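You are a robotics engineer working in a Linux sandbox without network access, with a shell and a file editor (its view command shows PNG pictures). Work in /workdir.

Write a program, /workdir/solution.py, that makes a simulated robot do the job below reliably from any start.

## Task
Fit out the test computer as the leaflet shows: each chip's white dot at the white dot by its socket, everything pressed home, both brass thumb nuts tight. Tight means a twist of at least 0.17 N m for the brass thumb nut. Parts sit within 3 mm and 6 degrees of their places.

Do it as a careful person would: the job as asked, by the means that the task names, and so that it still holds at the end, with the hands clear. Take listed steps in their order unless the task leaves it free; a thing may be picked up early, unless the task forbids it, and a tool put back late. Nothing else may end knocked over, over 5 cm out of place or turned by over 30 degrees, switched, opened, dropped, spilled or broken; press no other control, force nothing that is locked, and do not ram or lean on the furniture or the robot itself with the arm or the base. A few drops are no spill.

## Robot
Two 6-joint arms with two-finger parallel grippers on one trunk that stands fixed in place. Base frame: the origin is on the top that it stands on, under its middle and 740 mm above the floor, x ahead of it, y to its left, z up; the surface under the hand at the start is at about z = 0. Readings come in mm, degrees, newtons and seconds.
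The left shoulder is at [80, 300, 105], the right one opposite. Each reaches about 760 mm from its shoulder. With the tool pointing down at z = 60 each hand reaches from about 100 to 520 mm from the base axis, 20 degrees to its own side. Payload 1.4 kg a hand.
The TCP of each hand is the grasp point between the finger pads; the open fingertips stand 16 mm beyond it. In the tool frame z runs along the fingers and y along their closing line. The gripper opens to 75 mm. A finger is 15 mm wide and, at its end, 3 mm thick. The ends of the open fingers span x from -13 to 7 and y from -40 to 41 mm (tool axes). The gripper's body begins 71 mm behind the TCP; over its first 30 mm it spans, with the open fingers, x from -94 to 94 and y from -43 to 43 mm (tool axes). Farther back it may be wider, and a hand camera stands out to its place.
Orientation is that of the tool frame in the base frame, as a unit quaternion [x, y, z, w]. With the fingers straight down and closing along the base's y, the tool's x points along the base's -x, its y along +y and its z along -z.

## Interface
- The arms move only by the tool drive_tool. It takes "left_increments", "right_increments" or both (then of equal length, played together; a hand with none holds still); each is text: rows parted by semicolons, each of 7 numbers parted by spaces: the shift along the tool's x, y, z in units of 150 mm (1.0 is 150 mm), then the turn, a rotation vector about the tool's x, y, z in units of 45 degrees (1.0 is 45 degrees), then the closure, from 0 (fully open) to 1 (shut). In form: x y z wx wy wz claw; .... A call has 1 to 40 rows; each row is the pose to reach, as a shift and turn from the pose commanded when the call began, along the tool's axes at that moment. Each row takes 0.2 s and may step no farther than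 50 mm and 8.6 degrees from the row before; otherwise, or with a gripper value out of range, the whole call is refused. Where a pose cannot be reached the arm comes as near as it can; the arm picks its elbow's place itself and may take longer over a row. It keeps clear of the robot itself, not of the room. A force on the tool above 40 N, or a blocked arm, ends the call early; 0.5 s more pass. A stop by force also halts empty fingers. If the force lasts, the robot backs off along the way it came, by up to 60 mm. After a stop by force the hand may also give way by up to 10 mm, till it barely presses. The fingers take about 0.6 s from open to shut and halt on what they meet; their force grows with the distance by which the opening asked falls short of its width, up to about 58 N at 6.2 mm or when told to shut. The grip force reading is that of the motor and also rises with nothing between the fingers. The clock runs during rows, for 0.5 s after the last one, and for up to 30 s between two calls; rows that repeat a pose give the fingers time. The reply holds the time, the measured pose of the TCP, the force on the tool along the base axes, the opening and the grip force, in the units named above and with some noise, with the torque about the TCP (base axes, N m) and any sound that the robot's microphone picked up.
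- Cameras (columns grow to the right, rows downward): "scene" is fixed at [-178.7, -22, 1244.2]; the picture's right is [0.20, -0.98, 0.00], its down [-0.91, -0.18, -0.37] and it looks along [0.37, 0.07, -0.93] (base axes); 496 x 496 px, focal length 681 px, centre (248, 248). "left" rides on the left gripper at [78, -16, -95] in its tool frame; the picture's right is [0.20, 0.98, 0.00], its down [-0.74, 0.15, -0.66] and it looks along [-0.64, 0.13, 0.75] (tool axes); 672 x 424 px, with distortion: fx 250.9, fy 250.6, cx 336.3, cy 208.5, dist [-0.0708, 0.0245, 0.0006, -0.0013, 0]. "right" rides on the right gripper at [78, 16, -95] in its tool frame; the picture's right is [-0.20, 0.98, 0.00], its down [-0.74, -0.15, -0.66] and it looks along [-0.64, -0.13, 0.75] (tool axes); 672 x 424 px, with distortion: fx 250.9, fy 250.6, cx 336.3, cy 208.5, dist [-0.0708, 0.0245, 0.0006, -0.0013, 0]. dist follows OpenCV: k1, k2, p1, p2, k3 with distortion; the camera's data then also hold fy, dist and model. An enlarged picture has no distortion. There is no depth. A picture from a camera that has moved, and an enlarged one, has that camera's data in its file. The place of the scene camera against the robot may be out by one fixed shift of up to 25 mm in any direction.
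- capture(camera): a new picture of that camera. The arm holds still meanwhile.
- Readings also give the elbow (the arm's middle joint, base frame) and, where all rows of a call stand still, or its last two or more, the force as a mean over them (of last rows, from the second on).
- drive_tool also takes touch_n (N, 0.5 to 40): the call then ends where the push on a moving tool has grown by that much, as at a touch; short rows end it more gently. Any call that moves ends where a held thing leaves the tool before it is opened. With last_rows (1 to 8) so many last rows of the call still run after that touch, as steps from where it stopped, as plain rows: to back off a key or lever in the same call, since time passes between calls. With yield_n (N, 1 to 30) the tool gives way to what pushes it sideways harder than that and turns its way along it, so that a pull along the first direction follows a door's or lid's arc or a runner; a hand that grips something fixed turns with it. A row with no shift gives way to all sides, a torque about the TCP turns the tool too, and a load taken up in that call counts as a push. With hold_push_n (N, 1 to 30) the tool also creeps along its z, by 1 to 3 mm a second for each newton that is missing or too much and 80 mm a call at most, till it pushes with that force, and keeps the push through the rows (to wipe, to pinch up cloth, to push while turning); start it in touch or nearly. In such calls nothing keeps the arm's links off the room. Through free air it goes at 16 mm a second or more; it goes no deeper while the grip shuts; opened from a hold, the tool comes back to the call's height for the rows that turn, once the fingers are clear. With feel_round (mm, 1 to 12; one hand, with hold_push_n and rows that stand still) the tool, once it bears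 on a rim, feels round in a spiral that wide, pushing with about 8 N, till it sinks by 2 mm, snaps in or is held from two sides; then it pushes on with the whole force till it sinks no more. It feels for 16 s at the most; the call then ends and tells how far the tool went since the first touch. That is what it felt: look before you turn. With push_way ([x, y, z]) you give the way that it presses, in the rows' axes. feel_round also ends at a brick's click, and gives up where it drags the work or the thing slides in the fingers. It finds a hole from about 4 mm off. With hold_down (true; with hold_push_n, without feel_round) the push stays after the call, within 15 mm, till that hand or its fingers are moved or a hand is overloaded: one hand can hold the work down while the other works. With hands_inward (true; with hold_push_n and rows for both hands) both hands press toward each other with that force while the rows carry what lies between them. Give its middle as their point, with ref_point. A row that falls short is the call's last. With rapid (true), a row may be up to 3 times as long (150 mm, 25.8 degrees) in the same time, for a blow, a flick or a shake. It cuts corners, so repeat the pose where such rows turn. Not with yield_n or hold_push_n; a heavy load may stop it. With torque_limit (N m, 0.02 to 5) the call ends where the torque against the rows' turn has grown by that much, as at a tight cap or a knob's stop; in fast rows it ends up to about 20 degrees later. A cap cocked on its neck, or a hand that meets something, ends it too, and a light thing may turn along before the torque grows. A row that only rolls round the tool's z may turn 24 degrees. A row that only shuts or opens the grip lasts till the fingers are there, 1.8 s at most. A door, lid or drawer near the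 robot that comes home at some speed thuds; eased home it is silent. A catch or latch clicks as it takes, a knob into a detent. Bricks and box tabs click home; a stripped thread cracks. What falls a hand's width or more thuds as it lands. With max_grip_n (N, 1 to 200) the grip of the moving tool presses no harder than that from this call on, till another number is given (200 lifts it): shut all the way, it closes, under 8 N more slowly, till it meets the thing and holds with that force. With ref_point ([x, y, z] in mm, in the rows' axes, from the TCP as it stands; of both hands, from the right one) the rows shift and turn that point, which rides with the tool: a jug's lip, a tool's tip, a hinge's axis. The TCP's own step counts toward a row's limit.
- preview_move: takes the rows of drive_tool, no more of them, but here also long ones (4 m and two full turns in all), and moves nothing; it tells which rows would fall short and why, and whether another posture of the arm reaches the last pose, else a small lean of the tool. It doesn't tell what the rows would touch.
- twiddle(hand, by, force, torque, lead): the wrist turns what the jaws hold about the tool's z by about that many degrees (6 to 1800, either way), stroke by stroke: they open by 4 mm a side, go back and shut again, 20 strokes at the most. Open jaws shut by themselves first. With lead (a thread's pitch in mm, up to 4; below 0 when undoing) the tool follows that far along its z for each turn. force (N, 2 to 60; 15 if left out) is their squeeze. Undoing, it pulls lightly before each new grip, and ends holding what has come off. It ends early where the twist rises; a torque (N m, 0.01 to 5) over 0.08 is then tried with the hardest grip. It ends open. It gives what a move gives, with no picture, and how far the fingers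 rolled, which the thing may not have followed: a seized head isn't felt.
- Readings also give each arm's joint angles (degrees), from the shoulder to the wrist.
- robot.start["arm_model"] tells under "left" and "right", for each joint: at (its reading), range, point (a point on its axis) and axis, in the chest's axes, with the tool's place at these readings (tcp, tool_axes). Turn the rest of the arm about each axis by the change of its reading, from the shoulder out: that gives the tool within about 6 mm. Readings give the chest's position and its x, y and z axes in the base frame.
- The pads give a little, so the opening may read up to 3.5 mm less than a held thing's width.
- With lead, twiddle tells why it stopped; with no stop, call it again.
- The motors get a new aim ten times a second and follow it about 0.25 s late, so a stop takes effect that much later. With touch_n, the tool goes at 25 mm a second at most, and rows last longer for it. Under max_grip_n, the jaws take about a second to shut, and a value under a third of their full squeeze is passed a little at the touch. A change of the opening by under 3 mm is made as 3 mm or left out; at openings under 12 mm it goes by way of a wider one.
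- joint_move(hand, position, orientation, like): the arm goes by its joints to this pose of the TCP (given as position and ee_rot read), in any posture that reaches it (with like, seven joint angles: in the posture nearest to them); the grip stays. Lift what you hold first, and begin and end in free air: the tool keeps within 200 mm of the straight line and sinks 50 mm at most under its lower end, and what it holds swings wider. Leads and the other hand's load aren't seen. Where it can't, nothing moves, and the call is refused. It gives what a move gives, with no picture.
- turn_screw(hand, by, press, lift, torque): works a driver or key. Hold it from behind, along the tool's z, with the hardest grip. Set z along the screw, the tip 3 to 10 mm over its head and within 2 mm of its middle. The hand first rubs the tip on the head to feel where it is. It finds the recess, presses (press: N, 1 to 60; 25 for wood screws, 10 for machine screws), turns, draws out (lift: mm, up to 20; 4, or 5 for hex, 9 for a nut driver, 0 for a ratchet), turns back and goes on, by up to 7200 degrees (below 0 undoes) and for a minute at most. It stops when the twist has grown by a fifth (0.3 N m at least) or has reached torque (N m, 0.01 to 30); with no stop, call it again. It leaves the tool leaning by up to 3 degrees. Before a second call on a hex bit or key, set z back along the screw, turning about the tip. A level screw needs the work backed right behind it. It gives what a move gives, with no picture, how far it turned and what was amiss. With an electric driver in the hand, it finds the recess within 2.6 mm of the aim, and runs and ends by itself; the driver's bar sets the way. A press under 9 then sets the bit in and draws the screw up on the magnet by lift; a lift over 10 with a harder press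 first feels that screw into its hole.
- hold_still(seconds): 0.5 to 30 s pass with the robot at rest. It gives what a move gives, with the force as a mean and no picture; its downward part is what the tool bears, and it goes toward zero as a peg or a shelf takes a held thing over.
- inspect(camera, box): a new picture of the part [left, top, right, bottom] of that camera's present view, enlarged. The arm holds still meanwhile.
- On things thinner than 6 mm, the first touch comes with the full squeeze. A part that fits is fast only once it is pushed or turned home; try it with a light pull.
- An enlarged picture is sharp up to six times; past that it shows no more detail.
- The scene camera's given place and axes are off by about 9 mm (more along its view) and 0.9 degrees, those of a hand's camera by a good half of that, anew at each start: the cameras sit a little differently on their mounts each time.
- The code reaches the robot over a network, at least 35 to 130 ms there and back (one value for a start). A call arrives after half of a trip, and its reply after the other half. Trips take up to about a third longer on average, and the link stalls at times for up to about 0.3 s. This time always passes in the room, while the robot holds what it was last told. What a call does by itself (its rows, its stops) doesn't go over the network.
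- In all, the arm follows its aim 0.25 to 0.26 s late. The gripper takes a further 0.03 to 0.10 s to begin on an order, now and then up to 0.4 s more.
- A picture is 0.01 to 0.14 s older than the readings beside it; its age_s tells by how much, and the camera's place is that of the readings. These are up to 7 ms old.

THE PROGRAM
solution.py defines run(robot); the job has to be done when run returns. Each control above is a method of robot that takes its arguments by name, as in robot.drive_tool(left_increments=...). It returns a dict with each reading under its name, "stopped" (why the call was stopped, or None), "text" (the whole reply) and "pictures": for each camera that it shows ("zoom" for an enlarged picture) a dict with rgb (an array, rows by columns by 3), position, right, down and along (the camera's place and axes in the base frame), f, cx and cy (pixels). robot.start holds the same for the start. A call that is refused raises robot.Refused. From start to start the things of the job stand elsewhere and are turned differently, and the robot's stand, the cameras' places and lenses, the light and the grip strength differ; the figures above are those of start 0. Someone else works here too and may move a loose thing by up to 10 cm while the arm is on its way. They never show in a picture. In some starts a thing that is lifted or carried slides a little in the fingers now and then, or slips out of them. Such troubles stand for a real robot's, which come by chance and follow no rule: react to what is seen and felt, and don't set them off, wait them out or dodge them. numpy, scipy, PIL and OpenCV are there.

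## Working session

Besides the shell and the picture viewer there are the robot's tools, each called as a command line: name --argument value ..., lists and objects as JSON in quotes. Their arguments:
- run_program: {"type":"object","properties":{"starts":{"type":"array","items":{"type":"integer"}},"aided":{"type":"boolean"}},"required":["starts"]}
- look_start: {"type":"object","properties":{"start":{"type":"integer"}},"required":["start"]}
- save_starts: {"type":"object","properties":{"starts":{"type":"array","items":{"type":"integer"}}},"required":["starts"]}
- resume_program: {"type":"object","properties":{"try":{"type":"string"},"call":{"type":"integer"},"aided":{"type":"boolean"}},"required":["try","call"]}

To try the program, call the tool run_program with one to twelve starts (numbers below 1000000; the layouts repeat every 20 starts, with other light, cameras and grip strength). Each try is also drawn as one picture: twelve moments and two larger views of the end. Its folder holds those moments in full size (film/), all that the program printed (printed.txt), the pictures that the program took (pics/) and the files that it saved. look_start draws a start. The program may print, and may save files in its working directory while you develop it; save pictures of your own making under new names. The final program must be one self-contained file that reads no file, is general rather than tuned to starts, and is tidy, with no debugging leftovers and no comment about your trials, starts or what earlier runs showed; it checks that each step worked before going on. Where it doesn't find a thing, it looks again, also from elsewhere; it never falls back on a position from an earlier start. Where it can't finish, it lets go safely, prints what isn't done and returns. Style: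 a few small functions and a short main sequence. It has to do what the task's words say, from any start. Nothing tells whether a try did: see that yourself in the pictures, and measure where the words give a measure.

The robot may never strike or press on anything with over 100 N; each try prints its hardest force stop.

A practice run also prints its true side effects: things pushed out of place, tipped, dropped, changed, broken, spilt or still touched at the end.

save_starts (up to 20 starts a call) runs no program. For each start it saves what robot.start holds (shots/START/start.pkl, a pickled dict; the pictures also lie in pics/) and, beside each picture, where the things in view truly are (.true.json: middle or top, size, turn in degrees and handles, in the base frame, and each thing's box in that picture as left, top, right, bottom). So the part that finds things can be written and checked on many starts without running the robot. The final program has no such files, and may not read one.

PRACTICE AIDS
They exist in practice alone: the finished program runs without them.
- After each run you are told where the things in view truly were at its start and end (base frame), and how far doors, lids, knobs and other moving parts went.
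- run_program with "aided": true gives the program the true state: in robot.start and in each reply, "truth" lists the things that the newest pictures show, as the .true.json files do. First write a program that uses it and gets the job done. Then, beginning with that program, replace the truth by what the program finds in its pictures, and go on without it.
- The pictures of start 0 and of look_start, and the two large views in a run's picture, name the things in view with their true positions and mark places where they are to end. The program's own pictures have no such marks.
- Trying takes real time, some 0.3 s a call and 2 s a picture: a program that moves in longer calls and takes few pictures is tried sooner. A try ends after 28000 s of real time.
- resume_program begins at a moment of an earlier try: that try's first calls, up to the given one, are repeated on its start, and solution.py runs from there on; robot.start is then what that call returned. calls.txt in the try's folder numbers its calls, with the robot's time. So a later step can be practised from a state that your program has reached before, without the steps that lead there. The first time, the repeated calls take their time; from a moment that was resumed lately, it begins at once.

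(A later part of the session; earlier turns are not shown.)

```bash
cd /workdir && cat build.py && python build.py && wc solution.py && cp solution.py old/built_082.py && sed -n 1,420p solution.py
```

```text
import glob,re,sys
s=''.join(open(f).read() for f in sorted(glob.glob('/workdir/src/*.py')))
s=''.join(l for l in s.splitlines(True) if not re.match(r'\s*log(_views)?\(',l))
assert 'truth' not in s and not re.search(r'(?<![.\w])log\(',s)
compile(s,'solution.py','exec'); open(sys.argv[1] if sys.argv[1:] else '/workdir/solution.py','w').write(s); print(len(s.splitlines()),'lines')
2116 lines
  2116  14596 110224 solution.py
"""Fits out the test computer: chips, fuses, heat sink, memory, cards, clamp bar and thumb nuts.

Every thing is a small set of coloured convex solids. Poses are found by laying the edges of these
solids over a picture; the same fits calibrate the arms and steer each part into its seat.
Lengths are in mm; poses are 4 x 4 matrices in the base frame, with the table top at z = 0.
"""
import contextlib
import functools
import itertools
from collections import Counter
from dataclasses import dataclass

import cv2
import numpy as np
from numpy.linalg import inv, norm
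from scipy.optimize import least_squares
from scipy.spatial import ConvexHull
from scipy.spatial.transform import Rotation


# ---------------------------------------------------------------- poses

def pose(at=(0, 0, 0), turn=(0, 0, 0)):
    """The pose with this origin, turned by this rotation vector (degrees)."""
    matrix = np.eye(4)
    matrix[:3, :3] = cv2.Rodrigues(np.radians(np.array(turn, float)))[0]
    matrix[:3, 3] = at
    return matrix


def flat(x, y, z=0.0, yaw=0.0):
    return pose((x, y, z), (0, 0, yaw))


def turn_of(matrix):
    return Rotation.from_matrix(matrix[:3, :3]).as_rotvec(degrees=True)


def heading(vector):
    return np.degrees(np.arctan2(vector[1], vector[0]))


def carry(matrix, points):
    return np.asarray(points, float) @ matrix[:3, :3].T + matrix[:3, 3]


def between(a, b, share):
    step = inv(a) @ b
    return a @ pose(share * step[:3, 3], share * turn_of(step))


def raised(matrix, height):
    return flat(0, 0, height) @ matrix


def gap(a, b):
    """Shift and turn from pose a to pose b, along the base axes."""
    return np.r_[b[:3, 3] - a[:3, 3], turn_of(b @ inv(a))]


def nudged(matrix, step):
    """The pose shifted and turned about its own origin, along the base axes."""
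    moved = pose(turn=step[3:]) @ matrix
    moved[:3, 3] = matrix[:3, 3] + step[:3]
    return moved


# ---------------------------------------------------------------- shapes

def box(x, y, low, high, length, width, paint):
    return np.array([(x + i * length / 2, y + j * width / 2, z)
                     for i in (-1, 1) for j in (-1, 1) for z in (low, high)]), paint


def drum(x, y, low, high, across, paint, sides=16):
    angles = np.arange(sides) * 2 * np.pi / sides
    return np.array([(x + across / 2 * np.cos(a), y + across / 2 * np.sin(a), z)
                     for a in angles for z in (low, high)]), paint


class Shape:
    """Convex solids, held as their planes and as points along their edges."""

    def __init__(self, solids, spacing=1.0):
        self.corners = [corners for corners, _ in solids]
        self.paints = np.array([paint for _, paint in solids], float)
        self.bounds = np.array([(c.min(0), c.max(0)) for c in self.corners])
        self.planes, samples = [], []
        for index, corners in enumerate(self.corners):
            hull = ConvexHull(corners)
            self.planes.append(np.unique(hull.equations.round(5), axis=0))
            for facet, side in np.argwhere(hull.neighbors > np.arange(len(hull.neighbors))[:, None]):
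                one, other = hull.equations[[facet, hull.neighbors[facet, side]]]
                if one[:3] @ other[:3] < 0.9999:
                    a, b = corners[np.delete(hull.simplices[facet], side)]
                    count = int(norm(b - a) / spacing + 0.6)
                    samples += [np.r_[a + (b - a) * (k + 0.5) / count, (b - a) / norm(b - a), one, other, index]
                                for k in range(count)]
        samples = np.random.default_rng(0).permutation(samples)
        self.points, self.tangents, self.faces = samples[:, :3], samples[:, 3:6], samples[:, 6:14].reshape(-1, 2, 4)
        self.owner = samples[:, 14].astype(int)


def skin(solids, spacing):
    """Points all over these solids, about that far apart."""
    points = []
    for corners, _ in solids:
        for a, b, c in corners[ConvexHull(corners).simplices]:
            count = int(2 * max(norm(b - a), norm(c - a), norm(c - b)) / spacing) + 1
            points += [a + ((b - a) * i + (c - a) * j) / count for i in range(count + 1) for j in range(count + 1 - i)]
    points = np.array(points)
    return points[np.unique(np.rint(points / spacing), axis=0, return_index=True)[1]]


@dataclass(eq=False)
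class Thing:
    shape: Shape
    pose: np.ndarray


# A paint is red, green, blue and shine. Shiny faces may look light or dark; vague ones give no edges.
TABLE, GREEN, BLACK, WHITE = (200, 190, 160, 0), (45, 125, 80, 0), (50, 50, 52, 0), (230, 228, 220, 0)
GREY, SLATE, MAUVE, PLUM = (165, 168, 172, 0), (85, 92, 105, 0), (108, 102, 106, 0), (108, 68, 96, 0)
RED, YELLOW, BLUE, VIOLET = (180, 50, 45, 0), (205, 165, 45, 0), (54, 78, 145, 0), (145, 60, 165, 0)
BRASS, STEEL, TIN, VAGUE = (170, 125, 40, 1), (170, 170, 168, 1), (205, 205, 200, 1), (np.nan, np.nan, np.nan, 0)

PCB = 13.6
SOCKETS = [(-88, -38, 53), (-16, -38, 53), (46, -38, 38), (97, -38, 38), (-92, -78, 33)]
POSTS = [(-55, 95), (-55, -3)]
BOARD = Shape(
    [box(0, 0, 12, PCB, 246, 202, GREEN), box(0, 0, 0, 8, 254, 210, SLATE)]
    + [box(x, y, PCB, 18.7, length, 19.4, BLACK) for x, y, length in SOCKETS]
    + [drum(x - length / 2 - 3.8, y, PCB, PCB + 0.1, 5.2, WHITE) for x, y, length in SOCKETS]
    + [box(x, -76, PCB, 23, 22, 8, BLACK) for x in (-26, 16)]
    + [box(68, 14 + 24 * k, PCB, 21.5, 92.3, 7.6, WHITE) for k in range(4)]
    + [box(-55, 20 + 26 * k, PCB, 25.4, 78, 9, BLACK) for k in range(3)]
    + [box(-8, 20 + 26 * k, PCB, PCB + 0.1, 10, 8, colour) for k, colour in enumerate((BLUE, YELLOW, RED))]
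    + [box(x, y, PCB, 16, 19, 6, BLACK) for x, y in
       ((-100, -12), (-18, -14), (14, -14), (52, -14), (92, -14), (56, -66), (56, -80))]
    + [drum(x, y, PCB, 25, 8, BLUE) for x, y in ((88, -68), (102, -68), (95, -82))]
    + [drum(*post, PCB, 86, 10, (120, 115, 35, 1), 6) for post in POSTS]
    + [drum(*post, 86, 101, 5.8, STEEL) for post in POSTS], 1.2)

WALL, LEAFLET, NEIGHBOUR = -420, 203, 385
ROOM = Shape([box(WALL - 200, 0, -1, 900, 400, 1600, WHITE), box(NEIGHBOUR + 300, 30, 0, 55, 600, 400, WHITE)]
             + [box(0, LEAFLET + 200 + 10 * k, 0, 19 * (k + 1), 440, 400, WHITE) for k in range(15)], 100)
STANDS = Shape([drum(0, 0, 0, 90, 96, BLACK), drum(0, 0, 0, 900, 56, BLACK)] + [box(58, y, 0, 3, 72, 200, BLACK) for y in (-300, 300)]
               + [drum(60, y, 0, 140, 84, BLACK) for y in (-300, 300)], 100)

# Cuts through a finger, from its tip up: z, front and back x, inner y, outer y at the front and at the back.
FINGER_CUTS = [(16, 7, -5.4, 0, 2.9, 2.3), (-10.6, 6.8, -29.2, 0.8, 7.7, 2.3),
               (-49.9, 6.8, -65.7, 3.3, 24, 24), (-60, 5.1, -97, 4.7, 24.1, 24.1)]


def finger(side):
    cuts = [[(front, side * inner, z), (back, side * inner, z), (front, side * thick, z), (back, side * thin, z)]
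            for z, front, back, inner, thick, thin in FINGER_CUTS]
    return [(np.array(low + high), BLACK) for low, high in zip(cuts, cuts[1:])]


PALM = [box(-42, 0, -100, -66, 106, 92, VAGUE)]
WRIST = [drum(-44, 0, -170, -100, 60, BLACK, 8), box(40, 0, -126, -112, 110, 44, BLACK), box(82, 0, -127, -82, 36, 68, BLACK)]
ROUNDING = pose((0.35, 0, 0.35))    # the hand's own camera sees the rounded fingertips this much short
FINGERS = {side: Shape(finger(side)) for side in (-1, 1)}
PALM_SHAPE = Shape([box(-42, 0, -100, -57, 112, 140, VAGUE)], 20)
CLUTTER = Shape([box(0, -60, 0, 28, 800, 520, GREY), box(255, 30, 0, 78, 210, 260, GREY)], 100)

TRAY = Shape([box(0, 4, 0, 6, 123, 201, GREY)] + [box(0, -71 + 45 * k, 6, 14, 120, 12.4, BLACK) for k in range(3)]
             + [box(x, 63, 6, 13, 22, 7, GREY) for x in (-28, 28)], 1.5)
RACK = Shape([box(0, 0, 0, 6, 124, 223, GREY)] + [box(0, -95 + 28 * k, 6, 15, 96, 8, GREY) for k in range(4)]
             + [box(0, 25 + 34 * k, 6, 21, 108, 10, GREY) for k in range(3)], 1.5)


@dataclass(eq=False)
class Kind:
    """A kind of part, standing on z = 0; it is gripped across y."""
    name: str
    solids: list
    bite: float             # height of the fingertips when it is gripped
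    depth: float = 0.0      # how far it sinks into its seat
    offsets: tuple = (0,)   # where along x it may be gripped
    turns: tuple = (0,)     # the ways round it may go
    push: float = 3.0       # the force that takes it home
    home: float = 1.0       # how far it may then seem to stand out

    def __post_init__(self):
        self.shape, self.skin = Shape(self.solids, 0.7), skin(self.solids, 2.5)
        self.height = self.shape.bounds[:, 1, 2].max()
        gripped = self.shape.bounds[self.shape.bounds[:, 1, 2] > self.bite, :, :2].reshape(-1, 2)
        (self.length, self.width), self.middle = np.ptp(gripped, axis=0), (gripped.min(0) + gripped.max(0)) / 2


def chip(name, length, top, paint, *marks):
    solids = [box(0, 0, 2.5, top, length, 13.7, paint), drum(3.4 - length / 2, 0, top, top + 0.05, 5.2, WHITE), *marks]
    pins = [box(0, y, 0, 6, length - 1.5, 1, VAGUE) for y in (-7.4, 7.4)]
    return Kind(name, solids + pins, 3.4, 2.5, (0, -length / 5, length / 5), push=18, home=1.2)


def card(name, paint):
    chips = [box(x, -2.1, z - 4.4, z + 4.4, length, 2.6, VAGUE)
             for x, z, length in ((-26, 39, 34), (21, 39, 19), (-30, 23, 19), (-2, 23, 19), (28, 23, 24))]
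    solids = [box(0, 0, 7.2, 68, 100, 1.6, (*paint[:3], 1)), box(0, 0, 0, 7.2, 68, 1.6, VAGUE)]
    return Kind(name, solids + chips, 50, 7.2, (0, -15, 15, -30, 30), push=26, home=2)


def rounded(length, width, radius, height, paint):
    corners = [drum(i * (length / 2 - radius), j * (width / 2 - radius), 0, height, 2 * radius, paint)[0] for i in (-1, 1) for j in (-1, 1)]
    return np.concatenate(corners), paint


PROCESSOR, VIDEO = chip("processor", 50.6, 7.6, BLACK), chip("video chip", 50.6, 7.6, PLUM)
ROM = chip("ROM", 35.3, 7.6, MAUVE, drum(-4.1, 0, 7.6, 7.65, 7.5, (165, 180, 190, 0)))
CLOCK = chip("clock chip", 30.2, 12.6, BLUE)
CHIPS = PROCESSOR, VIDEO, ROM, CLOCK
FUSE = Kind("fuse", [box(0, 0, 6.4, 16.7, 4.1, 18, VIOLET), box(0, 0, 16.7, 18.7, 5.1, 19.1, VIOLET)]
            + [box(0, y, 0, 6.4, 0.7, 5.4, TIN) for y in (-4.9, 4.9)], 15, 6.4, turns=(0, 180), push=20, home=2.2)
FUSE_HEAD = flat(0, 0, 17.7)
LIE = pose((0, 0, 2.55), (0, -87.2, 0)) @ inv(FUSE_HEAD)
LYING_FUSE = Kind("fuse", [(carry(LIE, corners), paint) for corners, paint in FUSE.solids], 0.3, offsets=(5, 0))
SINK = Kind("heat sink", [box(0, 0, 3.7, 4.9, 53.7, 19, STEEL), box(0, 0, 0, 3.7, 53.8, 19.1, VAGUE)]
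            + [box(0, 3.52 * (k - 2.5), 4.9, 12.9, 53.7, 1.4, STEEL) for k in range(6)], 0.3, 1.6, (0, -10, 10, -19, 19), (0, 180), 18, 0.5)
MEMORY = Kind("memory module", [box(0, 0, 5.2, 24.5, 89, 1.3, GREEN), box(0, 0, 0, 5.2, 74, 1.3, VAGUE)]
              + [box(10.64 * (k - 3.5), -1.9, 9.4, 22.4, 7.5, 2.5, BLACK) for k in range(8)], 12, 5.2, (0, -15, 15), push=22, home=2)
CARDS = card("red card", RED), card("yellow card", YELLOW), card("blue card", BLUE)
BAR = Kind("clamp bar", [rounded(118, 18, 4, 7.8, BLACK)] + [drum(x, 0, 7.8, 7.85, 7, (90, 85, 70, 1)) for x in (-49, 49)],
           1.5, 15, (0, -15, 15), (0, 180), home=3.5)
NUT = Kind("thumb nut", [drum(0, 0, 4.7, 13, 22.4, BRASS, 24), drum(0, 0, 0, 4.7, 11.4, BRASS), drum(0, 0, 13, 13.05, 6.4, (60, 45, 20, 1))],
           0.3, 7, turns=tuple(range(0, 360, 20)))

FUSE_PLACES = [flat(x, -76, 16.3, 90) for x in (-26, 16)]
# What goes where on the board, in the leaflet's order.
SEATS = ([(kind, flat(x, y, 16.2)) for kind, (x, y, _) in zip((PROCESSOR, VIDEO, ROM, ROM, CLOCK), SOCKETS)]
         + [(FUSE, place) for place in FUSE_PLACES] + [(SINK, flat(-16, -38, 22.3))]
         + [(MEMORY, flat(68, 14 + 24 * k, 16.3)) for k in (3, 2, 1, 0)]
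         + [(kind, flat(-55, 72 - 26 * k, 18.2)) for k, kind in enumerate(CARDS)]
         + [(BAR, flat(-55, 46, 86.4, 90))] + [(NUT, flat(*post, 94.2)) for post in POSTS])

# Where parts may stand in the holders.
STRIPS = [flat(x, -71 + 45 * k, 11.5, turn) for k in range(3) for x in (-36, -12, 12, 36) for turn in (0, 180)]
MEMORY_SLOTS = [pose((0, -95 + 28 * k, 7.5), (2, 0, 0)) for k in range(4)]
CARD_SLOTS = [pose((0, 25 + 34 * k, 7.5), (1.5, 0, 0)) for k in range(3)]
STOCK = {TRAY: list(itertools.product(CHIPS, STRIPS)),
         RACK: [*itertools.product([MEMORY], MEMORY_SLOTS), *itertools.product(CARDS, CARD_SLOTS)]}
PLAY = {TRAY: (5, 0.5, 0.1, 0.2, 0.2, 1), RACK: (0.7, 0.3, 0.1, 1, 0.1, 0.3)}
COVER = {TRAY: Shape([box(x, y, 14, 19, length, 16, VAGUE) for x, y, length in ((-40, -71, 36), (33, -71, 50), (-34, -26, 36), (34, -26, 30), (-8, 19, 50))], 20),
         RACK: Shape([(carry(slot, kind.shape.corners[0]), VAGUE) for kind, slot in STOCK[RACK]], 20)}


@dataclass(eq=False)
class Part:
    kind: Kind
    pose: np.ndarray
    holder: Thing = None            # the tray, rack or board that it stands in
    seen_from: np.ndarray = None    # the camera's place, as long as it has been seen from there only
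    arm: object = None              # the arm that took it last
    in_hand: np.ndarray = None      # its pose in that arm's tool
    place: np.ndarray = None        # the seat that it is bound for, on the board
    placed: bool = False            # it has been let go there
    home: bool = False              # it has been seen to be home there

    @property
    def shape(self):
        return self.kind.shape


# ---------------------------------------------------------------- seeing

DARK = 20.0


class Picture:
    """A picture without distortion, with the pose of its camera (x right, y down, z along the view)."""

    def __init__(self, data, tint=1.0):
        self.rgb, self.f = data["rgb"], data["f"]
        self.centre = np.array([data["cx"], data["cy"]]) - 0.5
        self.size = np.array(self.rgb.shape[1::-1])
        self.pose = pose(data["position"])
        self.pose[:3, :3] = Rotation.from_matrix(np.array([data["right"], data["down"], data["along"]]).T).as_matrix()
        self.log = np.log(cv2.GaussianBlur((self.rgb / tint).astype(np.float32), (0, 0), 0.8) + DARK)

    def pixels(self, points):
        local = carry(inv(self.pose), points)
        return self.f * local[..., :2] / np.maximum(local[..., 2:], 1) + self.centre

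    def rays(self, pixels):
        return np.c_[(pixels - self.centre) / self.f, np.ones(len(pixels))] @ self.pose[:3, :3].T

    def holds(self, pixels, margin=3):
        return np.all((pixels > margin) & (pixels < self.size - margin), axis=-1)

    def sample(self, pixels):
        return cv2.remap(self.log, pixels.astype(np.float32), None, cv2.INTER_LINEAR, borderMode=cv2.BORDER_REPLICATE)

    def frame(self, points):
        """A box of the picture's own proportions round these points, which shows up to 4.5 pixels a millimetre."""
        pixels = np.clip(self.pixels(points), 0, self.size)
        least = max(self.f / norm(np.mean(points, 0) - self.pose[:3, 3]) / 4.5, 1 / 6)
        span = self.size * min(max(*(np.ptp(pixels, axis=0) + 16) / self.size, least), 1)
        corner = np.clip((pixels.min(0) + pixels.max(0) - span) / 2, 0, self.size - span)
        return [int(value) for value in (*corner, *(corner + span))]


def cast(picture, pixels, things):
    """Depth, expected colour and shine, and number of the thing that shows at each pixel (-1 for the table)."""
    rays, eye = picture.rays(pixels), picture.pose[:3, 3]
    depth, paint, seen = np.full(len(rays), 1e4), np.tile(np.array(TABLE, float), (len(rays), 1)), np.full(len(rays), -1)
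    for number, thing in enumerate(things):
        shape, local, origin = thing.shape, rays @ thing.pose[:3, :3], carry(inv(thing.pose), eye)
        middles, radii = shape.bounds.mean(1) - origin, norm(np.ptp(shape.bounds, axis=1), axis=1) / 2
        near = (middles @ local.T) ** 2 >= np.outer((middles ** 2).sum(1) - radii ** 2, (local ** 2).sum(1))
        for index in np.flatnonzero(near.any(1)):
            rows, planes = np.flatnonzero(near[index]), shape.planes[index]
            slope = local[rows] @ planes[:, :3].T + 1e-12
            reach = -(planes[:, :3] @ origin + planes[:, 3]) / slope
            enter = np.where(slope < 0, reach, -np.inf)
            first, face = enter.max(1), enter.argmax(1)
            hit = (first > 0) & (first < np.where(slope > 0, reach, np.inf).min(1)) & (first < depth[rows])
            depth[rows[hit]], seen[rows[hit]], paint[rows[hit]] = first[hit], number, shape.paints[index]
            paint[rows[hit], :3] *= 0.55 + 0.45 * np.clip(planes[face[hit], :3] @ thing.pose[2, :3], 0, 1)[:, None]
    return depth, paint, seen


@dataclass
class Edges:
    """Edge points that ought to show: place, direction, the log colours on their two sides, whether they shine,
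    and their worth, which is greater where few others run the same way."""
    points: np.ndarray
    tangents: np.ndarray
    before: np.ndarray
    after: np.ndarray
    shiny: np.ndarray
    source: np.ndarray
    worth: np.ndarray


def across(picture, points, tangents):
    pixels = picture.pixels(points)
    along = picture.pixels(points + 0.1 * tangents) - pixels
    return pixels, along[:, ::-1] * [1, -1] / (norm(along, axis=1, keepdims=True) + 1e-9)


def visible_edges(picture, things, others, most=500):
    points, tangents, source = [], [], []
    for number, thing in enumerate(things):
        shape, eye = thing.shape, carry(inv(thing.pose), picture.pose[:3, 3])
        placed = carry(thing.pose, shape.points)
        rows = np.flatnonzero(((shape.faces @ np.r_[eye, 1]).max(1) > 0) & picture.holds(picture.pixels(placed), 6))
        points.append(placed[rows])
        tangents.append(shape.tangents[rows] @ thing.pose[:3, :3].T)
        source.append(np.c_[np.full(len(rows), number), rows])
    keep = slice(None, None, sum(map(len, points)) // (3 * most) + 1)
    points, tangents, source = (np.concatenate(part)[keep] for part in (points, tangents, source))
    pixels, normals = across(picture, points, tangents)
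    depth, paint, _ = cast(picture, np.concatenate([pixels + k * normals for k in (-2.5, -0.3, 0.3, 2.5)]), things + others)
    depth, colour, shiny = depth.reshape(4, -1), np.log(paint[:, :3] + DARK).reshape(4, -1, 3), paint[:, 3].reshape(4, -1).any(0)
    own = carry(inv(picture.pose), points)[:, 2]
    clean = (norm(colour[0] - colour[1], axis=1) < 0.25) & (norm(colour[2] - colour[3], axis=1) < 0.25)
    stands_out = norm(colour[2] - colour[1], axis=1) > np.where(shiny, 0.1, 0.4)
    shown = (depth[1:3].min(0) > own * (1 - 2 / picture.f) - 0.3) & clean & stands_out
    worth = ((normals[shown] @ normals[shown].T) ** 8).sum(1) ** -0.5
    return Edges(points[shown], tangents[shown], colour[1, shown], colour[2, shown], shiny[shown], source[shown],
                 worth * len(worth) / max(worth.sum(), 1e-9))


def hue(log_colour):
    return log_colour - log_colour.mean(-1, keepdims=True)


def edge_evidence(picture, edges, points, tangents, reach):
    """For each edge point: how well each step across it, out to reach pixels, looks like that edge."""
    pixels, normals = across(picture, points, tangents)
    strip = picture.sample(pixels[:, None] + normals[:, None] * np.arange(-reach - 3, reach + 4)[:, None])
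    step = (edges.after - edges.before).astype(np.float32)
    step = hue(step) + (step - hue(step)) / (1 + (norm(hue(step), axis=1, keepdims=True) / 0.6) ** 4)
    size, plain, hues = norm(step, axis=1, keepdims=True), np.exp(strip), hue(strip)
    slope, jump = (np.where(edges.shiny[:, None], norm(change, axis=2), np.einsum("nsc,nc->ns", change, step / size))
                   for change in (plain[:, 3:-1] - plain[:, 1:-3], strip[:, 5:-1] - strip[:, 1:-5]))
    wrong = (((hues[:, :-6] - hue(edges.before)[:, None]) ** 2).sum(2) + ((hues[:, 6:] - hue(edges.after)[:, None]) ** 2).sum(2))
    left, middle, right = slope[:, :-2], slope[:, 1:-1], slope[:, 2:]
    peak = (middle > left) & (middle >= right) & (middle > 0)
    offset = np.arange(-reach, reach + 1) + (left - right) / np.minimum(2 * (left - 2 * middle + right), -1e-6)
    strength = np.clip(jump / np.clip(0.5 * size, 0.25, 0.5), 0, 1) ** 2 * np.exp(-wrong / 0.3) * peak
    return pixels, normals, np.where(peak, offset, 0), strength


def best_shift(picture, edges, reach):
    """The shift in the picture, within reach pixels, at which the most edges are met."""
    _, normals, _, strength = edge_evidence(picture, edges, edges.points, edges.tangents, int(1.5 * reach) + 2)
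    strength = cv2.dilate(strength.astype(np.float32), np.ones((1, 3 + 2 * (reach // 12)), np.uint8))
    steps = np.linspace(-reach, reach, min(2 * reach + 1, 25))
    shifts = np.array(list(itertools.product(steps, steps)))
    columns = np.rint(normals @ shifts.T).astype(int) + strength.shape[1] // 2
    votes = edges.worth @ np.take_along_axis(strength, columns, 1) * (1 - 0.1 * norm(shifts, axis=1) / reach)
    return shifts[votes.argmax()]


@dataclass
class Fit:
    """A motion, the share of the edges that are then met, their number, and the motion's inverse covariance."""
    motion: np.ndarray
    score: float = 0.0
    count: int = 0
    weight: np.ndarray = None


def leverage(picture, points, tangents, frame, step):
    """How many pixels each edge point moves across its edge for each millimetre and degree of the step."""
    normals, local = across(picture, points, tangents)[1], carry(inv(picture.pose), points)
    pull = np.c_[normals, -(normals * local[:, :2]).sum(1) / local[:, 2]] * picture.f / local[:, 2:]
    pull = pull @ picture.pose[:3, :3].T @ frame[:3, :3]
    return np.c_[pull, np.radians(np.cross(carry(inv(frame), points) - step[:3], pull))]


def matches(picture, edges, points, tangents, span, together):
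    """How far off each edge point finds its edge, all together or each by itself; how clearly; and how much that counts."""
    if together:
        offset, strength = across(picture, points, tangents)[1] @ best_shift(picture, edges, span), np.ones(len(points))
    else:
        _, _, offset, strength = edge_evidence(picture, edges, points, tangents, span)
```

```bash
cd /workdir && sed -n 420,960p solution.py
```

```text
        _, _, offset, strength = edge_evidence(picture, edges, points, tangents, span)
        choice = (strength * np.exp(-0.5 * (offset / (0.7 * span)) ** 2)).argmax(1)[:, None]
        offset, strength = (np.take_along_axis(a, choice, 1)[:, 0] for a in (offset, strength))
    return offset, strength, edges.worth * min(1, 60 / len(points))


def refine(views, things, doubt, frame, step):
    """One descent of a fit, from this step on."""
    prior, reach = np.diag(1 / doubt ** 2), 40
    for stage, span in enumerate((40, 12, 16, 10, 7, 5, 4, 3, 3, 2, 2)):
        if stage and span > reach:
            continue
        motion = frame @ pose(step[:3], step[3:]) @ inv(frame)
        if stage in (0, 1, 7):
            moved, base = [Thing(thing.shape, motion @ thing.pose) for thing in things], inv(motion)
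            shown = [(picture, visible_edges(picture, moved, others)) for picture, others in views]
            shown = [(picture, edges) for picture, edges in shown if len(edges.points) >= 12]
            if not shown:
                return Fit(np.eye(4))
        lines = [(carry(motion @ base, edges.points), edges.tangents @ (motion @ base)[:3, :3].T) for _, edges in shown]
        slopes = np.concatenate([leverage(picture, *line, frame, step) for (picture, _), line in zip(shown, lines)])
        if stage == 0:
            reach = int(np.clip(2.5 * np.percentile(norm(slopes * doubt, axis=1), 80), 4, 40))
        span, change = min(span, reach), np.zeros(6)
        offset, strength, worth = np.hstack([matches(*view, *line, span, stage < 2) for view, line in zip(shown, lines)])
        for _ in range(4):
            miss = offset - slopes @ change
            trust = worth * strength / (1 + (miss / (0.3 * span)) ** 2) ** (1 if span > 3 else 2) / (0.25 * span) ** 2
            weight = slopes.T @ (slopes * trust[:, None])
            change = np.linalg.solve(weight + prior, slopes.T @ (offset * trust) - prior @ step)
        step = step + change
    score = np.average((strength > 0.2) * (abs(miss) < 1.4), weights=worth) - 0.002 * step @ prior @ step
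    return Fit(frame @ pose(step[:3], step[3:]) @ inv(frame), score, len(miss), weight)


def fit_views(views, things, doubt, frame=None, tries=1, enough=0.75):
    """The motion that lays things, as one body, over the pictures of all views. A view is a picture and the
    other things that may hide them or show behind them.

    doubt holds how far they may be off, in mm and degrees along the axes of frame (the first one's pose).
    """
    frame, doubt, fits = things[0].pose if frame is None else frame, np.array(doubt, float), [Fit(np.eye(4))]
    for kick in np.random.default_rng(0).normal(size=(tries, 6)) * (np.arange(tries) > 0)[:, None]:
        fits.append(refine(views, things, doubt, frame, kick * doubt))
        plenty = 0.8 * np.median([found.count for found in fits[1:]]) + 1
        best = max(fits, key=lambda found: found.score * min(found.count / plenty, 1))
        if best.score > enough:
            break
    return best


def fit(picture, things, others, doubt, frame=None, tries=1, enough=0.75):
    return fit_views([(picture, others)], things, doubt, frame, tries, enough)


def likeness(log_colours, paint, spread=0.25):
    """From 0 to 1: how well these colours can be that paint, in light or shade."""
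    difference = log_colours - np.log(np.array(paint[:3], np.float32) + DARK)
    return np.exp(-0.5 * ((hue(difference) ** 2).sum(-1) / spread ** 2 + (difference.mean(-1) / (0.7 + paint[3])) ** 2))


def right_colour(picture, part, others):
    """Whether the top of a part's body shows, and looks more like its own paint than like that of a similar part."""
    low, high = part.shape.bounds[0]
    spots = low + (high - low) * np.random.default_rng(0).uniform((0.1, 0.1, 0.7), (0.9, 0.9, 1), (150, 3))
    pixels = picture.pixels(carry(part.pose, spots))
    shown = (cast(picture, pixels, [part] + others)[2] == 0) & picture.holds(pixels)
    if shown.mean() < 0.6:
        return False
    similar = [part.kind] + [kind for family in (CHIPS, CARDS) if part.kind in family for kind in family]
    paints = np.log(np.array([kind.shape.paints[0, :3] for kind in similar]) + DARK)
    misses = norm(hue(np.median(picture.sample(pixels[None, shown])[0], axis=0) - paints), axis=1)
    return misses[0] < misses.min() + 0.04


def spot(picture, shape, around, span, step, turn=90):
    """Likely places of a shape, best first, within span and turn of a pose: where a patch of the size
    and colour of its first solid stands out from what lies on its four sides."""
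    (low, high), grid = shape.bounds[0], np.arange(-span, span, step)
    size = np.rint((high - low)[:2] / step / 2).astype(int) * 2 + 1
    rim = max(size.min() // 8 * 2 + 1, 3)
    lattice = np.stack([*np.meshgrid(grid, grid), np.full((len(grid),) * 2, min(high[2] + 5, shape.bounds[..., 2].max()))], -1)
    pixels = picture.pixels(carry(around, lattice))
    colours = picture.sample(pixels)
    like = likeness(colours, shape.paints[0])
    like = np.where(picture.holds(pixels, 1), like / (like + 3 * likeness(colours, TABLE, 0.07) + 0.3), 0.3).astype(np.float32)
    yaws, scores = np.arange(-turn, turn, np.clip(240 / size.max(), 4, 20)), []
    for yaw in yaws:
        swivel = cv2.getRotationMatrix2D((span / step,) * 2, yaw, 1)
        turned, sides = cv2.warpAffine(like, swivel, like.shape), []
        for axis, patch in ((1, (rim, size[1])), (0, (size[0], rim))):
            beside, reach = cv2.blur(turned, patch), (size[1 - axis] + rim) // 2 + 1
            sides += [np.roll(beside, k, axis) for k in (-reach, reach)]
        score = cv2.blur(turned, size) - 0.3 * np.max(sides, 0) - 0.7 * np.mean(sides, 0)
        scores.append(cv2.warpAffine(score, swivel, like.shape, flags=cv2.WARP_INVERSE_MAP | cv2.INTER_LINEAR))
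    best = np.max(scores, 0)
    while best.max() > 0:
        peak = np.unravel_index(best.argmax(), best.shape)
        yaw = yaws[np.argmax([score[peak] for score in scores])]
        yield best[peak], around @ flat(*lattice[peak][:2], 0, yaw) @ flat(*-(low + high)[:2] / 2)
        best[norm(lattice - lattice[peak], axis=2) < 0.7 * step * np.sqrt(size.prod())] = 0


# ---------------------------------------------------------------- the arms

class Trouble(Exception):
    """A step did not work."""


class Lost(Trouble):
    """A thing is not where it was thought to be."""

    def __init__(self, thing):
        super().__init__(f"the {thing.kind.name if isinstance(thing, Part) else 'board, tray or rack'} is not where it was")
        self.thing = thing


SHOULDER, UPPER_ARM, FOREARM, ELBOW_BEND, WRIST_DROP, HAND = (20, 105), 264.0, 252.3, 13.72, 73.9, (44.05, 0, 166.1)
JOINTS = [0, 1, 3, 4, 5, 6]
OPENING = 75.0
FRICTION = np.array([0.17, 0.33, 0.25, 0.25, 0.3, 0.2])
STIFFNESS = np.array([85, 85, 85, 10, 10, 10]) * 1e3


def reachable(joints):
    if np.isnan(joints).any():
        raise Trouble("a place is out of reach")
    return joints


class Arm:
    """An arm with its hand camera. Poses that go in and out are true ones, as far as it is calibrated."""

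    def __init__(self, robot, side):
        self.robot, self.side = robot, side
        model = robot.start["arm_model"][side]
        self.foot = complex(*model["point"][0][:2])
        self.limits = np.array(model["range"])[JOINTS]
        self.offsets, self.camera_error, self.calibrated = np.zeros(6), np.eye(4), False
        self.opening, self.held, self.held_width = OPENING, None, 0.0
        self.lag, self.tint, self.drift = np.zeros(6), 1.0, np.eye(4)
        self.read(robot.start)
        self.told, self.adrift = self.forward(self.joints), False
        self.lens = Picture(robot.start["pictures"][side])
        self.nominal_mount = inv(self.told) @ self.lens.pose

    def links(self, joints):
        """Elbow, wrist, centre of the hand's joints and the motor beside it, for each set of joint angles."""
        swing, upper, fore, pitch = np.radians(np.moveaxis(joints, -1, 0)[:4])
        spans = [UPPER_ARM * np.exp(1j * upper), FOREARM * np.exp(1j * (upper + fore - np.radians(ELBOW_BEND))),
                 WRIST_DROP * np.exp(1j * (upper + fore + pitch)), -65j * np.exp(1j * (upper + fore + pitch))]
        plane = SHOULDER[1] + 1j * SHOULDER[0] + np.cumsum(spans, 0)
        ground = self.foot + plane.imag * np.exp(-1j * swing)
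        return np.stack([ground.real, ground.imag, plane.real], -1)

    def forward(self, joints):
        q = np.reshape(joints, (-1, 6))
        turn = (Rotation.from_euler("ZY", np.c_[-q[:, 0], q[:, 1:4].sum(1)], degrees=True)
                * Rotation.from_euler("XZ", np.c_[90 - q[:, 4], -q[:, 5]], degrees=True))
        tools = np.tile(np.eye(4), (len(q), 1, 1))
        tools[:, :3, :3], tools[:, :3, 3] = turn.as_matrix(), self.links(q)[2] + turn.apply(HAND)
        return tools.reshape(np.shape(joints)[:-1] + (4, 4))

    def inverse(self, tools):
        """Joint angles for each tool pose; NaN where it is too far away."""
        t = np.reshape(tools, (-1, 4, 4))
        centre = t[:, :3, 3] - t[:, :3, :3] @ HAND
        ground = centre[:, 0] + 1j * centre[:, 1] - self.foot
        turn = Rotation.from_rotvec(np.outer(-np.angle(ground), (0, 0, 1))) * Rotation.from_matrix(t[:, :3, :3])
        pitch, yaw, roll = turn.as_euler("YXZ").T
        pitch %= 2 * np.pi
        span = centre[:, 2] - SHOULDER[1] + 1j * (abs(ground) - SHOULDER[0]) - WRIST_DROP * np.exp(1j * pitch)
        with np.errstate(invalid="ignore"):
            bend = np.arccos((abs(span) ** 2 - UPPER_ARM ** 2 - FOREARM ** 2) / (2 * UPPER_ARM * FOREARM))
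            upper = np.angle(span / (UPPER_ARM + FOREARM * np.exp(1j * bend)))
        q = np.degrees([-np.angle(ground), upper, bend, pitch - upper - bend, -yaw, -roll]).T
        return (q + (0, 0, ELBOW_BEND, -ELBOW_BEND, 90, 0)).reshape(np.shape(tools)[:-2] + (6,))

    def slack(self, joints):
        """Degrees left to the nearest limit, for true joint angles."""
        read = joints - self.offsets
        left = np.minimum(read - self.limits[:, 0], self.limits[:, 1] - read).min(-1)
        return np.nan_to_num(np.minimum(left, joints[..., 2] - 2 * ELBOW_BEND), nan=-90)

    def bounds(self):
        """The lowest and the highest true joint angles that are clear of the limits."""
        return self.limits.T + self.offsets + [[2], [-2]]

    def bounded(self, joints):
        """A posture clear of the limits that has the tool in the same place as this one, turned as little as need be."""
        if self.slack(reachable(joints)) > 1:
            return joints
        tool, weights = self.forward(joints), (1, 1, 1, 0.3, 0.3, 0.3)
        nearest = least_squares(lambda q: gap(tool, self.forward(q)) * weights, np.clip(joints, *self.bounds()), bounds=self.bounds())
        if nearest.cost > 12:
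            raise Trouble("a place is out of reach")
        return nearest.x

    @property
    def tool(self):
        return self.drift @ self.forward(self.joints + self.offsets)

    def aim(self, tool):
        """What the motors read when the tool truly has this pose, near the present one."""
        return reachable(self.inverse(inv(self.drift) @ tool)) - self.offsets

    @property
    def mount(self):
        return self.nominal_mount @ self.camera_error

    def read(self, reply):
        tool = pose(reply[f"{self.side}_position"], Rotation.from_quat(reply[f"{self.side}_ee_rot"]).as_rotvec(degrees=True))
        self.joints, self.width = self.inverse(tool), reply[f"{self.side}_grip_width"]
        self.force, self.reply = np.array(reply[f"{self.side}_force"]), reply
        self.twist = reply[f"{self.side}_wrist_torque"][2]

    def drive(self, path, **options):
        """Plays a path of joint angles, as the motors read them. Tells whether it ran to its end."""
        for tools in np.split(self.forward(np.array(path)), range(len(path) % 40 or 40, len(path), 40)):
            steps = inv(self.told) @ tools
            rows = [np.r_[step[:3, 3] / 150, turn_of(step) / 45, 1 - self.opening / OPENING] for step in steps]
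            text = ";".join(" ".join(f"{value:.5f}" for value in row) for row in rows)
            self.read(self.robot.drive_tool(**{f"{self.side}_increments": text}, **options))
            stopped = self.reply["stopped"] or "out of reach" in self.reply["text"]
            self.told = self.forward(self.joints) if self.reply["stopped"] else self.told @ steps[-1]
            if stopped or self.adrift:
                self.anchor()
            if self.held and self.width < 0.7 * self.held_width - 0.35:
                part, self.held = self.held, None
                part.pose = self.tool @ part.in_hand
                raise Lost(part)
            if stopped:
                return False
        return True

    def anchor(self):
        """After a move that fell short, the command is not known exactly: it is set anew, to where the arm is."""
        tool, self.adrift = self.forward(self.joints), True
        position, orientation, like = (self.reply[f"{self.side}_{name}"] for name in ("position", "ee_rot", "joint angles"))
        with contextlib.suppress(self.robot.Refused):
            self.read(self.robot.joint_move(hand=self.side, position=position, orientation=orientation, like=like))
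            self.told, self.adrift = tool, False

    def sweep(self, stops, stride=35.0):
        """Rows that go by the joints from the present command through these stops, with a pause at each."""
        path = [self.inverse(self.told)]
        for stop in stops:
            for count in itertools.count(1):
                rows = np.linspace(path[-1], stop, count + 1)
                tools = self.forward(rows)
                turns = Rotation.from_matrix((inv(tools[:-1]) @ tools[1:])[:, :3, :3]).magnitude()
                if norm(np.diff(tools[:, :3, 3], axis=0), axis=1).max() < stride and np.degrees(turns.max()) < 7.5:
                    break
            path += [*rows[1:], stop]
        return path[1:]

    def slide(self, shift, stride=4.0):
        """Moves the command in a straight line by this shift."""
        count = int(norm(shift) / stride) + 1
        line = [pose(np.multiply(shift, k / count)) @ self.told for k in [*range(1, count + 1), count]]
        return self.drive(reachable(self.inverse(line)))

    def strain(self, joints, force, point):
        """By how much each joint has to be told beyond its place to push down with this force at this point of the tool."""
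        heights = (self.forward(joints + self.offsets + np.r_[np.zeros((1, 6)), 1e-3 * np.eye(6)]) @ np.r_[point, 1])[:, 2]
        return np.degrees(np.degrees((heights[0] - heights[1:]) / 1e-3) * force / STIFFNESS)

    def follow(self, tools, force=0):
        """Goes through these poses, which lie near the present one and near each other, bearing down with this force."""
        stops = [stop + self.lag + self.strain(stop, force, (0, 0, 10)) for stop in self.aim(np.array(tools))]
        return self.drive(self.sweep(stops[:1], 4) + [*stops[1:], stops[-1]])

    def press(self, force, point):
        """Pushes straight down at this point of the tool, and eases off again."""
        rest, strain = self.inverse(self.told), self.strain(self.joints, force - max(self.force[2] - 8, 0), point)
        beyond = norm(gap(self.told, self.forward(rest + strain))[:3])
        down = self.sweep([rest + strain * 200 / max(beyond, 200)], 4)
        if not self.drive(down + down[-1:] * 3 + down[::-3] + [rest] * 2):
            self.drive(self.sweep([rest], 10))

    def pull(self, height):
        """Pulls up lightly, to this height above where the tool stands. Tells whether it has risen; if not, it eases off again."""
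        low, shift = self.tool[2, 3], height + (self.forward(self.joints) - self.told)[2, 3]
        self.slide((0, 0, shift))
        if self.tool[2, 3] > low + 4:
            return True
        self.slide((0, 0, -shift))
        return False

    def grip(self, opening, force=200):
        self.opening = float(np.clip(opening, 0, OPENING))
        self.drive([self.inverse(self.told)] * 6, max_grip_n=force)

    def settle(self, tool, points=((0, 0, 16),), within=0.6, tries=5, rise=5):
        """Comes down onto a pose, again and again till these points of the tool are within so much of their places.

        Each joint always arrives from the same side, so that its friction can be made up for."""
        goal = self.aim(tool)
        lifted = self.aim(raised(tool, rise)) - goal
        side = np.where(lifted > (0.05, 0.2, 0.05, 0.05, 0.05, 0.05), 1, -1)
        run_up = side * np.maximum(abs(lifted), 2 * FRICTION + (0.2, 0.6, 0.4, 0.3, 0.2, 0.2))
        for attempt in range(tries):
            aim = goal + self.lag - side * FRICTION
            if not self.drive(self.sweep([aim + run_up]) + [aim + run_up * share for share in (0.6, 0.3, 0.1, 0, 0)]):
                raise Trouble("the hand met something")
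            self.lag = np.clip(self.lag + 0.6 * (goal - self.joints), -1.5, 1.5)
            miss = carry(self.tool, points) - carry(tool, points)
            if norm(miss * (1, 1, 0.4), axis=1).max() < within * (1 + 0.1 * attempt):
                return

    def view(self, box):
        """An enlarged picture of this box of the camera's view."""
        picture = Picture(self.robot.inspect(camera=self.side, box=box)["pictures"]["zoom"], self.tint)
        picture.pose = self.tool @ self.mount
        return picture

    def look(self, points):
        self.lens.pose = self.tool @ self.mount
        return self.view(self.lens.frame(points))

    def glance(self, joints, points):
        """An enlarged picture of these points from a posture nearby, to which the way is clear."""
        rest = self.inverse(self.told)
        self.drive(self.sweep([joints - self.offsets]))
        picture = self.look(points)
        self.drive(self.sweep([rest]))
        return picture

    def fingers(self, tool):
        return [Thing(FINGERS[side], tool @ flat(0, side * max(self.width, 0) / 2)) for side in (-1, 1)]

    def tip_height(self, tool):
        return carry(tool, list(itertools.product((7, -5), (-self.width / 2, self.width / 2), (16,))))[:, 2].min()

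    def hand(self, picture):
        tool = picture.pose @ inv(self.mount)
        return self.fingers(tool) + [Thing(PALM_SHAPE, tool)]


# ---------------------------------------------------------------- keeping clear

MARGINS = np.array([1, 4, 12, 42])
MAP_CORNER, MAP_SIZE = np.array([-300, -700]), (1100, 1700)
TUCKED = (-20, 85, 70)
PARKED = np.array([0, *TUCKED, 90, 0.0])
SHOWING, WATCHING = np.array([42, 15, 70, 80, 90, 0.0]), np.array([-45, -20, 85, 78, 90, 0.0])    # for the left arm to show, the right to watch
TIP_SKIN = {side: skin(finger(side)[:1], 2) for side in (-1, 1)}
FINGER_SKIN = {side: skin([(np.concatenate([corners for corners, _ in finger(side)[1:]]), BLACK)], 7) for side in (-1, 1)}
BODY_SKIN = skin(PALM + WRIST, 8)
# The left hand's core and one of its fingers, as the robot itself keeps them off its bases and arms.
CORE_SKIN = skin([box(71, -19, -117, -84, 27, 8, BLACK), box(-46, 0, -90, -74, 82, 63, BLACK)], 20)
JAW_SKIN = skin([box(-42, 8, -67, -51, 83, 15, BLACK), box(-18, 1.5, -27, -8, 32, 3, BLACK)], 20)


class Relief:
    """The height of whatever stands on the table, widened by each of the margins."""

    def __init__(self, things):
        solids = [carry(thing.pose, corners) for thing in things for corners in thing.shape.corners]
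        heights = np.zeros(MAP_SIZE, np.float32)
        for corners in sorted(solids, key=lambda corners: corners[:, 2].max()):
            outline = cv2.convexHull(np.rint(16 * (corners[:, :2] - MAP_CORNER)[:, ::-1]).astype(np.int32))
            cv2.fillConvexPoly(heights, outline, corners[:, 2].max(), shift=4)
        self.maps = np.array([cv2.dilate(heights, np.ones((2 * m - 1,) * 2, np.uint8)) + m - 1 for m in MARGINS])

    def intrusion(self, points, level):
        """How deep the deepest of each set of points lies within the margin of that level."""
        x, y = np.moveaxis(np.clip(np.rint(points[..., :2] - MAP_CORNER).astype(int), 0, np.subtract(MAP_SIZE, 1)), -1, 0)
        return np.maximum(self.maps[level, x, y] - points[..., 2], 0).max(-1)


def distance(points, a, b):
    """From the nearest of each set of points to the line from a to b."""
    share = np.clip(((points - a) * (b - a)).sum(-1) / ((b - a) ** 2).sum(-1), 0, 1)
    return norm(points - a - share[..., None] * (b - a), axis=-1).min(-1)


def placed(tools, points):
    return points @ tools[:, :3, :3].transpose(0, 2, 1) + tools[:, None, :3, 3]


def elbow_room(arm, joints, opening):
    """For each set of true joint angles: by how much the hand stays off the bases and its own upper arm, truly and as read."""
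    jaw, both = JAW_SKIN + (0, opening / 2, 0), np.r_[joints, joints - arm.offsets]
    hand = placed(arm.forward(both), np.r_[CORE_SKIN, jaw, jaw * (1, -1, 1)] * (1, np.sign(arm.foot.imag), 1))
    ground = arm.foot + 22 * np.exp(-1j * np.radians(both[:, :1]))
    shoulder = np.stack([ground.real, ground.imag, np.full(ground.shape, SHOULDER[1])], -1)
    room = [norm(np.maximum(abs(abs(hand) - (58, 300, 0)) - (39, 102, 61), 0), axis=2).min(1) - 7,
            norm(hand - shoulder, axis=2).min(1) - 54, distance(hand, shoulder, arm.links(both)[0][:, None]) - 38]
    return np.reshape(room, (6, -1)).min(0)


def intrusion(arm, joints, relief, opening, load=None, wide=False):
    """For each set of true joint angles: how deep hand, load or arm reach into the relief, or into the room
    that is kept round this arm and round the other one, which is parked. Fingertips and load count five times."""
    tools, (elbow, wrist, centre, motor) = arm.forward(joints), arm.links(joints)
    tips, rest = (np.concatenate([part[side] + (0, side * opening / 2, 0) for side in (-1, 1)]) for part in (TIP_SKIN, FINGER_SKIN))
    fine, hand = placed(tools, tips if load is None else np.r_[tips, load]), placed(tools, np.r_[rest, BODY_SKIN])
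    bones = np.stack([elbow + (0, 33, 0), *np.linspace(elbow, wrist, 5), centre, motor], 1)
    depths = [5 * relief.intrusion(fine, np.where(wide, 2, 0)[..., None]), relief.intrusion(hand, np.where(wide, 2, 1)[..., None]),
              relief.intrusion(bones, 3), np.where(wide, 12, 1) - elbow_room(arm, joints, opening)]
    other = np.array([*[(arm.foot.real, arm.foot.imag, z) for z in (0, SHOULDER[1])], *arm.links(PARKED)[:3],
                      *carry(arm.forward(PARKED), [(40, 0, -100), (0, 0, 0)])]) * (1, -1, 1)
    for a, b in zip(other, other[1:]):
        depths += [78 - distance(hand[:, ::12], a, b), 120 - distance(bones, a, b)]
    return np.max(depths, 0)


def lifted(arm, tools, height):
    """Tool poses raised by this height; close to the arm's base they also draw away from it, between the fingers."""
    out, along = (tools[..., :3, 3] - (arm.foot.real, arm.foot.imag, 0)) * (1, 1, 0), np.cross(tools[..., :3, 1], (0, 0, 1))
    radius, moved = norm(out, axis=-1), np.array(tools)
    moved[..., :3, 3] += height * (along * ((along * out).sum(-1) / radius * np.clip((150 - radius) / 40, 0, 1))[..., None] + (0, 0, 1))
    return moved


def above(arm, joints, height):
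    """The posture that lifts the tool by this height, as nearly as the joints allow."""
    higher = arm.inverse(lifted(arm, arm.forward(joints), height))
    return np.clip(np.where(np.isnan(higher).any(-1, keepdims=True), joints - (0, height / 8, 0, 0, 0, 0), higher), *arm.bounds())


def detours(arm, joints):
    """Ways out from a posture, each a list of stops: straight up, then folded back, swung aside or tucked in high."""
    ways = []
    for higher in [joints] + [above(arm, joints, height) for height in (25, 60, 110)]:
        ways += [[higher], [higher, higher - (0, 12, 0, 0, 0, 0)], [higher, np.r_[joints[0], TUCKED, joints[4:]]]]
    aside = [[higher, higher + (swing, 0, 0, 0, 0, 0), np.r_[joints[0] + swing, TUCKED, joints[4:]]] for swing in (-25, 25)]
    return ways + aside + [[higher, np.r_[joints[0], TUCKED, 90, 0]]]


def route(arm, goal, relief, load=None):
    """Stops, as true joint angles, on a clear way to the goal."""
    start, opening = arm.joints + arm.offsets, max(arm.width, arm.opening)
    ends = arm.forward(np.array([start, goal]))[:, :3, 3]

    @functools.cache
    def fault(a, b):
        joints = np.linspace(a, b, int(abs(np.subtract(b, a) * (1, 1, 1, 0.6, 0.5, 0.4)).max() / 1.5) + 2)
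        away = norm(arm.forward(joints)[:, None, :3, 3] - ends, axis=2).min(1)
        near = np.minimum(intrusion(arm, joints, relief, opening, load, away > 45), 4)[away > 6].sum()
        return near and near / 20 + np.minimum(intrusion(arm, joints, relief, opening, load), 4)[away > 6].sum()

    ways = [[start, *out, *back[::-1], goal] for out in detours(arm, start) for back in detours(arm, goal)]
    least, best = 8 + 8 * min(intrusion(arm, start[None], relief, arm.width, load)[0], 4), None
    for way in sorted(ways, key=lambda way: abs(np.diff(way, axis=0))[:, :4].max(1).sum()):
        legs = [(tuple(a), tuple(b)) for a, b in zip(way, way[1:]) if abs(b - a).max() > 1e-6]
        if all(total < least for total in itertools.accumulate(fault(*leg) for leg in legs)):
            least, best = sum(fault(*leg) for leg in legs), [np.array(b) for _, b in legs]
            if least == 0:
                break
    if best is None:
        raise Trouble("there is no clear way")
    return best or [goal]


def viewpoints(arm, target, distances, relief):
    """True joint angles from which the camera sees the target above the fingers, and its lines of sight."""
    sight, tools = arm.mount[:3, :3] @ (0, -0.243, 0.97), []
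    for bearing, dip, bank, reach in itertools.product(range(0, 360, 20), (40, 55, 70, 85), (-20, 0, 20), distances):
        tool = flat(0, 0, 0, bearing) @ pose(turn=(bank, 0, 0)) @ pose(turn=(0, 180 + dip - 63, 0))
        tool[:3, 3] = target - tool[:3, :3] @ (arm.mount[:3, 3] + reach * sight)
        tools.append(tool)
    joints = arm.inverse(np.array(tools))
    rows = np.flatnonzero(arm.slack(joints) > 4)
    rows = rows[intrusion(arm, joints[rows], relief, OPENING, wide=True) == 0] if len(rows) else rows
    return joints[rows], np.array(tools)[rows, :3, :3] @ sight


def back_off(arm, height):
    arm.drive(arm.sweep([above(arm, arm.inverse(arm.told), height)], 4))


# ---------------------------------------------------------------- the cell

def corners_of(thing, margin=0.0):
    low, high = thing.shape.bounds[:, 0].min(0) - margin, thing.shape.bounds[:, 1].max(0) + margin
    return carry(thing.pose, list(itertools.product(*zip(low, high))))


def within(part, thing, margin):
    """Which points of the part lie in the box round the thing, widened by this margin."""
    points, bounds = carry(inv(thing.pose) @ part.pose, part.kind.skin), thing.shape.bounds
    return np.all((points > bounds[:, 0].min(0) - margin) & (points < bounds[:, 1].max(0) + margin), axis=1)


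def table_tint(picture, board):
    """The colour cast of a picture, from the table round the board."""
    around = [(u, v, 0) for u in range(-380, 381, 20) for v in range(-300, 191, 20) if abs(u) > 135 or abs(v) > 115]
    pixels = picture.pixels(carry(board, around))
    colours = picture.sample(pixels[None])[0][picture.holds(pixels)]
    like = likeness(colours, TABLE)
    tint = np.median(np.exp(colours[like >= np.median(like)]) - DARK, axis=0) / TABLE[:3]
    return tint / tint.mean()


def find_board(picture, others, middle, span, doubt):
    """The board's pose as this picture has it, and the score of that. A pose that shows little of the board counts less."""
    best = 0.0, None
    for _, place in itertools.islice(spot(picture, BOARD, flat(*middle, 0, -90), span, 4, 30), 3):
        found = fit(picture, [Thing(BOARD, place)], others, doubt, tries=10, enough=0.65)
        best = max(best, (found.score * min(found.count / 200, 1), found.motion @ place), key=lambda pair: pair[0])
        if best[0] > 0.6:
            break
    return best


def apart(postures, others):
    """How far each posture is from the nearest of the others."""
    return norm((postures[:, None] - others) * (1.5, 1, 1, 1, 1.5, 0.5), axis=2).min(1)


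class Cell:
    """The two arms and all that is known of the things on the table."""

    def __init__(self, robot):
        self.robot, self.arms = robot, [Arm(robot, side) for side in ("left", "right")]
        self.board, self.holders, self.parts, self.sightings = Thing(BOARD, None), [], [], []
        self.searched, self.active, self.setbacks, self.chance = set(), self.arms[0], 0, np.random.default_rng(0)
        self.scene, self.misses, self.dropped = Picture(robot.start["pictures"]["scene"]), [], []

    @property
    def troubles(self):
        """What a step may end with: a failed check, a refused call, or a search or sum that has no result."""
        return Trouble, self.robot.Refused, ValueError, IndexError

    def things(self, *without):
        return [thing for thing in [self.board, *self.holders, *self.parts] if thing.pose is not None and thing not in without]

    def relief(self, *without):
        """What the arms have to keep clear of, with room for tray and rack as long as they have not been found."""
        fixed = [Thing(ROOM, self.board.pose), Thing(STANDS, np.eye(4))] + [Thing(CLUTTER, self.board.pose)] * (len(self.holders) < 2)
        return Relief(self.things(self.active.held, *without) + fixed)

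    def shift(self, thing, motion):
        """Moves a thing on the table, with the parts that are in it, by the level share of this motion."""
        moved = motion @ thing.pose
        motion = flat(*moved[:2, 3], thing.pose[2, 3], heading(motion[:, 0])) @ pose(-thing.pose[:3, 3])
        for part in self.contents(thing):
            part.pose, part.seen_from = motion @ part.pose, None if part.seen_from is None else carry(motion, part.seen_from)
        thing.pose = motion @ thing.pose
```

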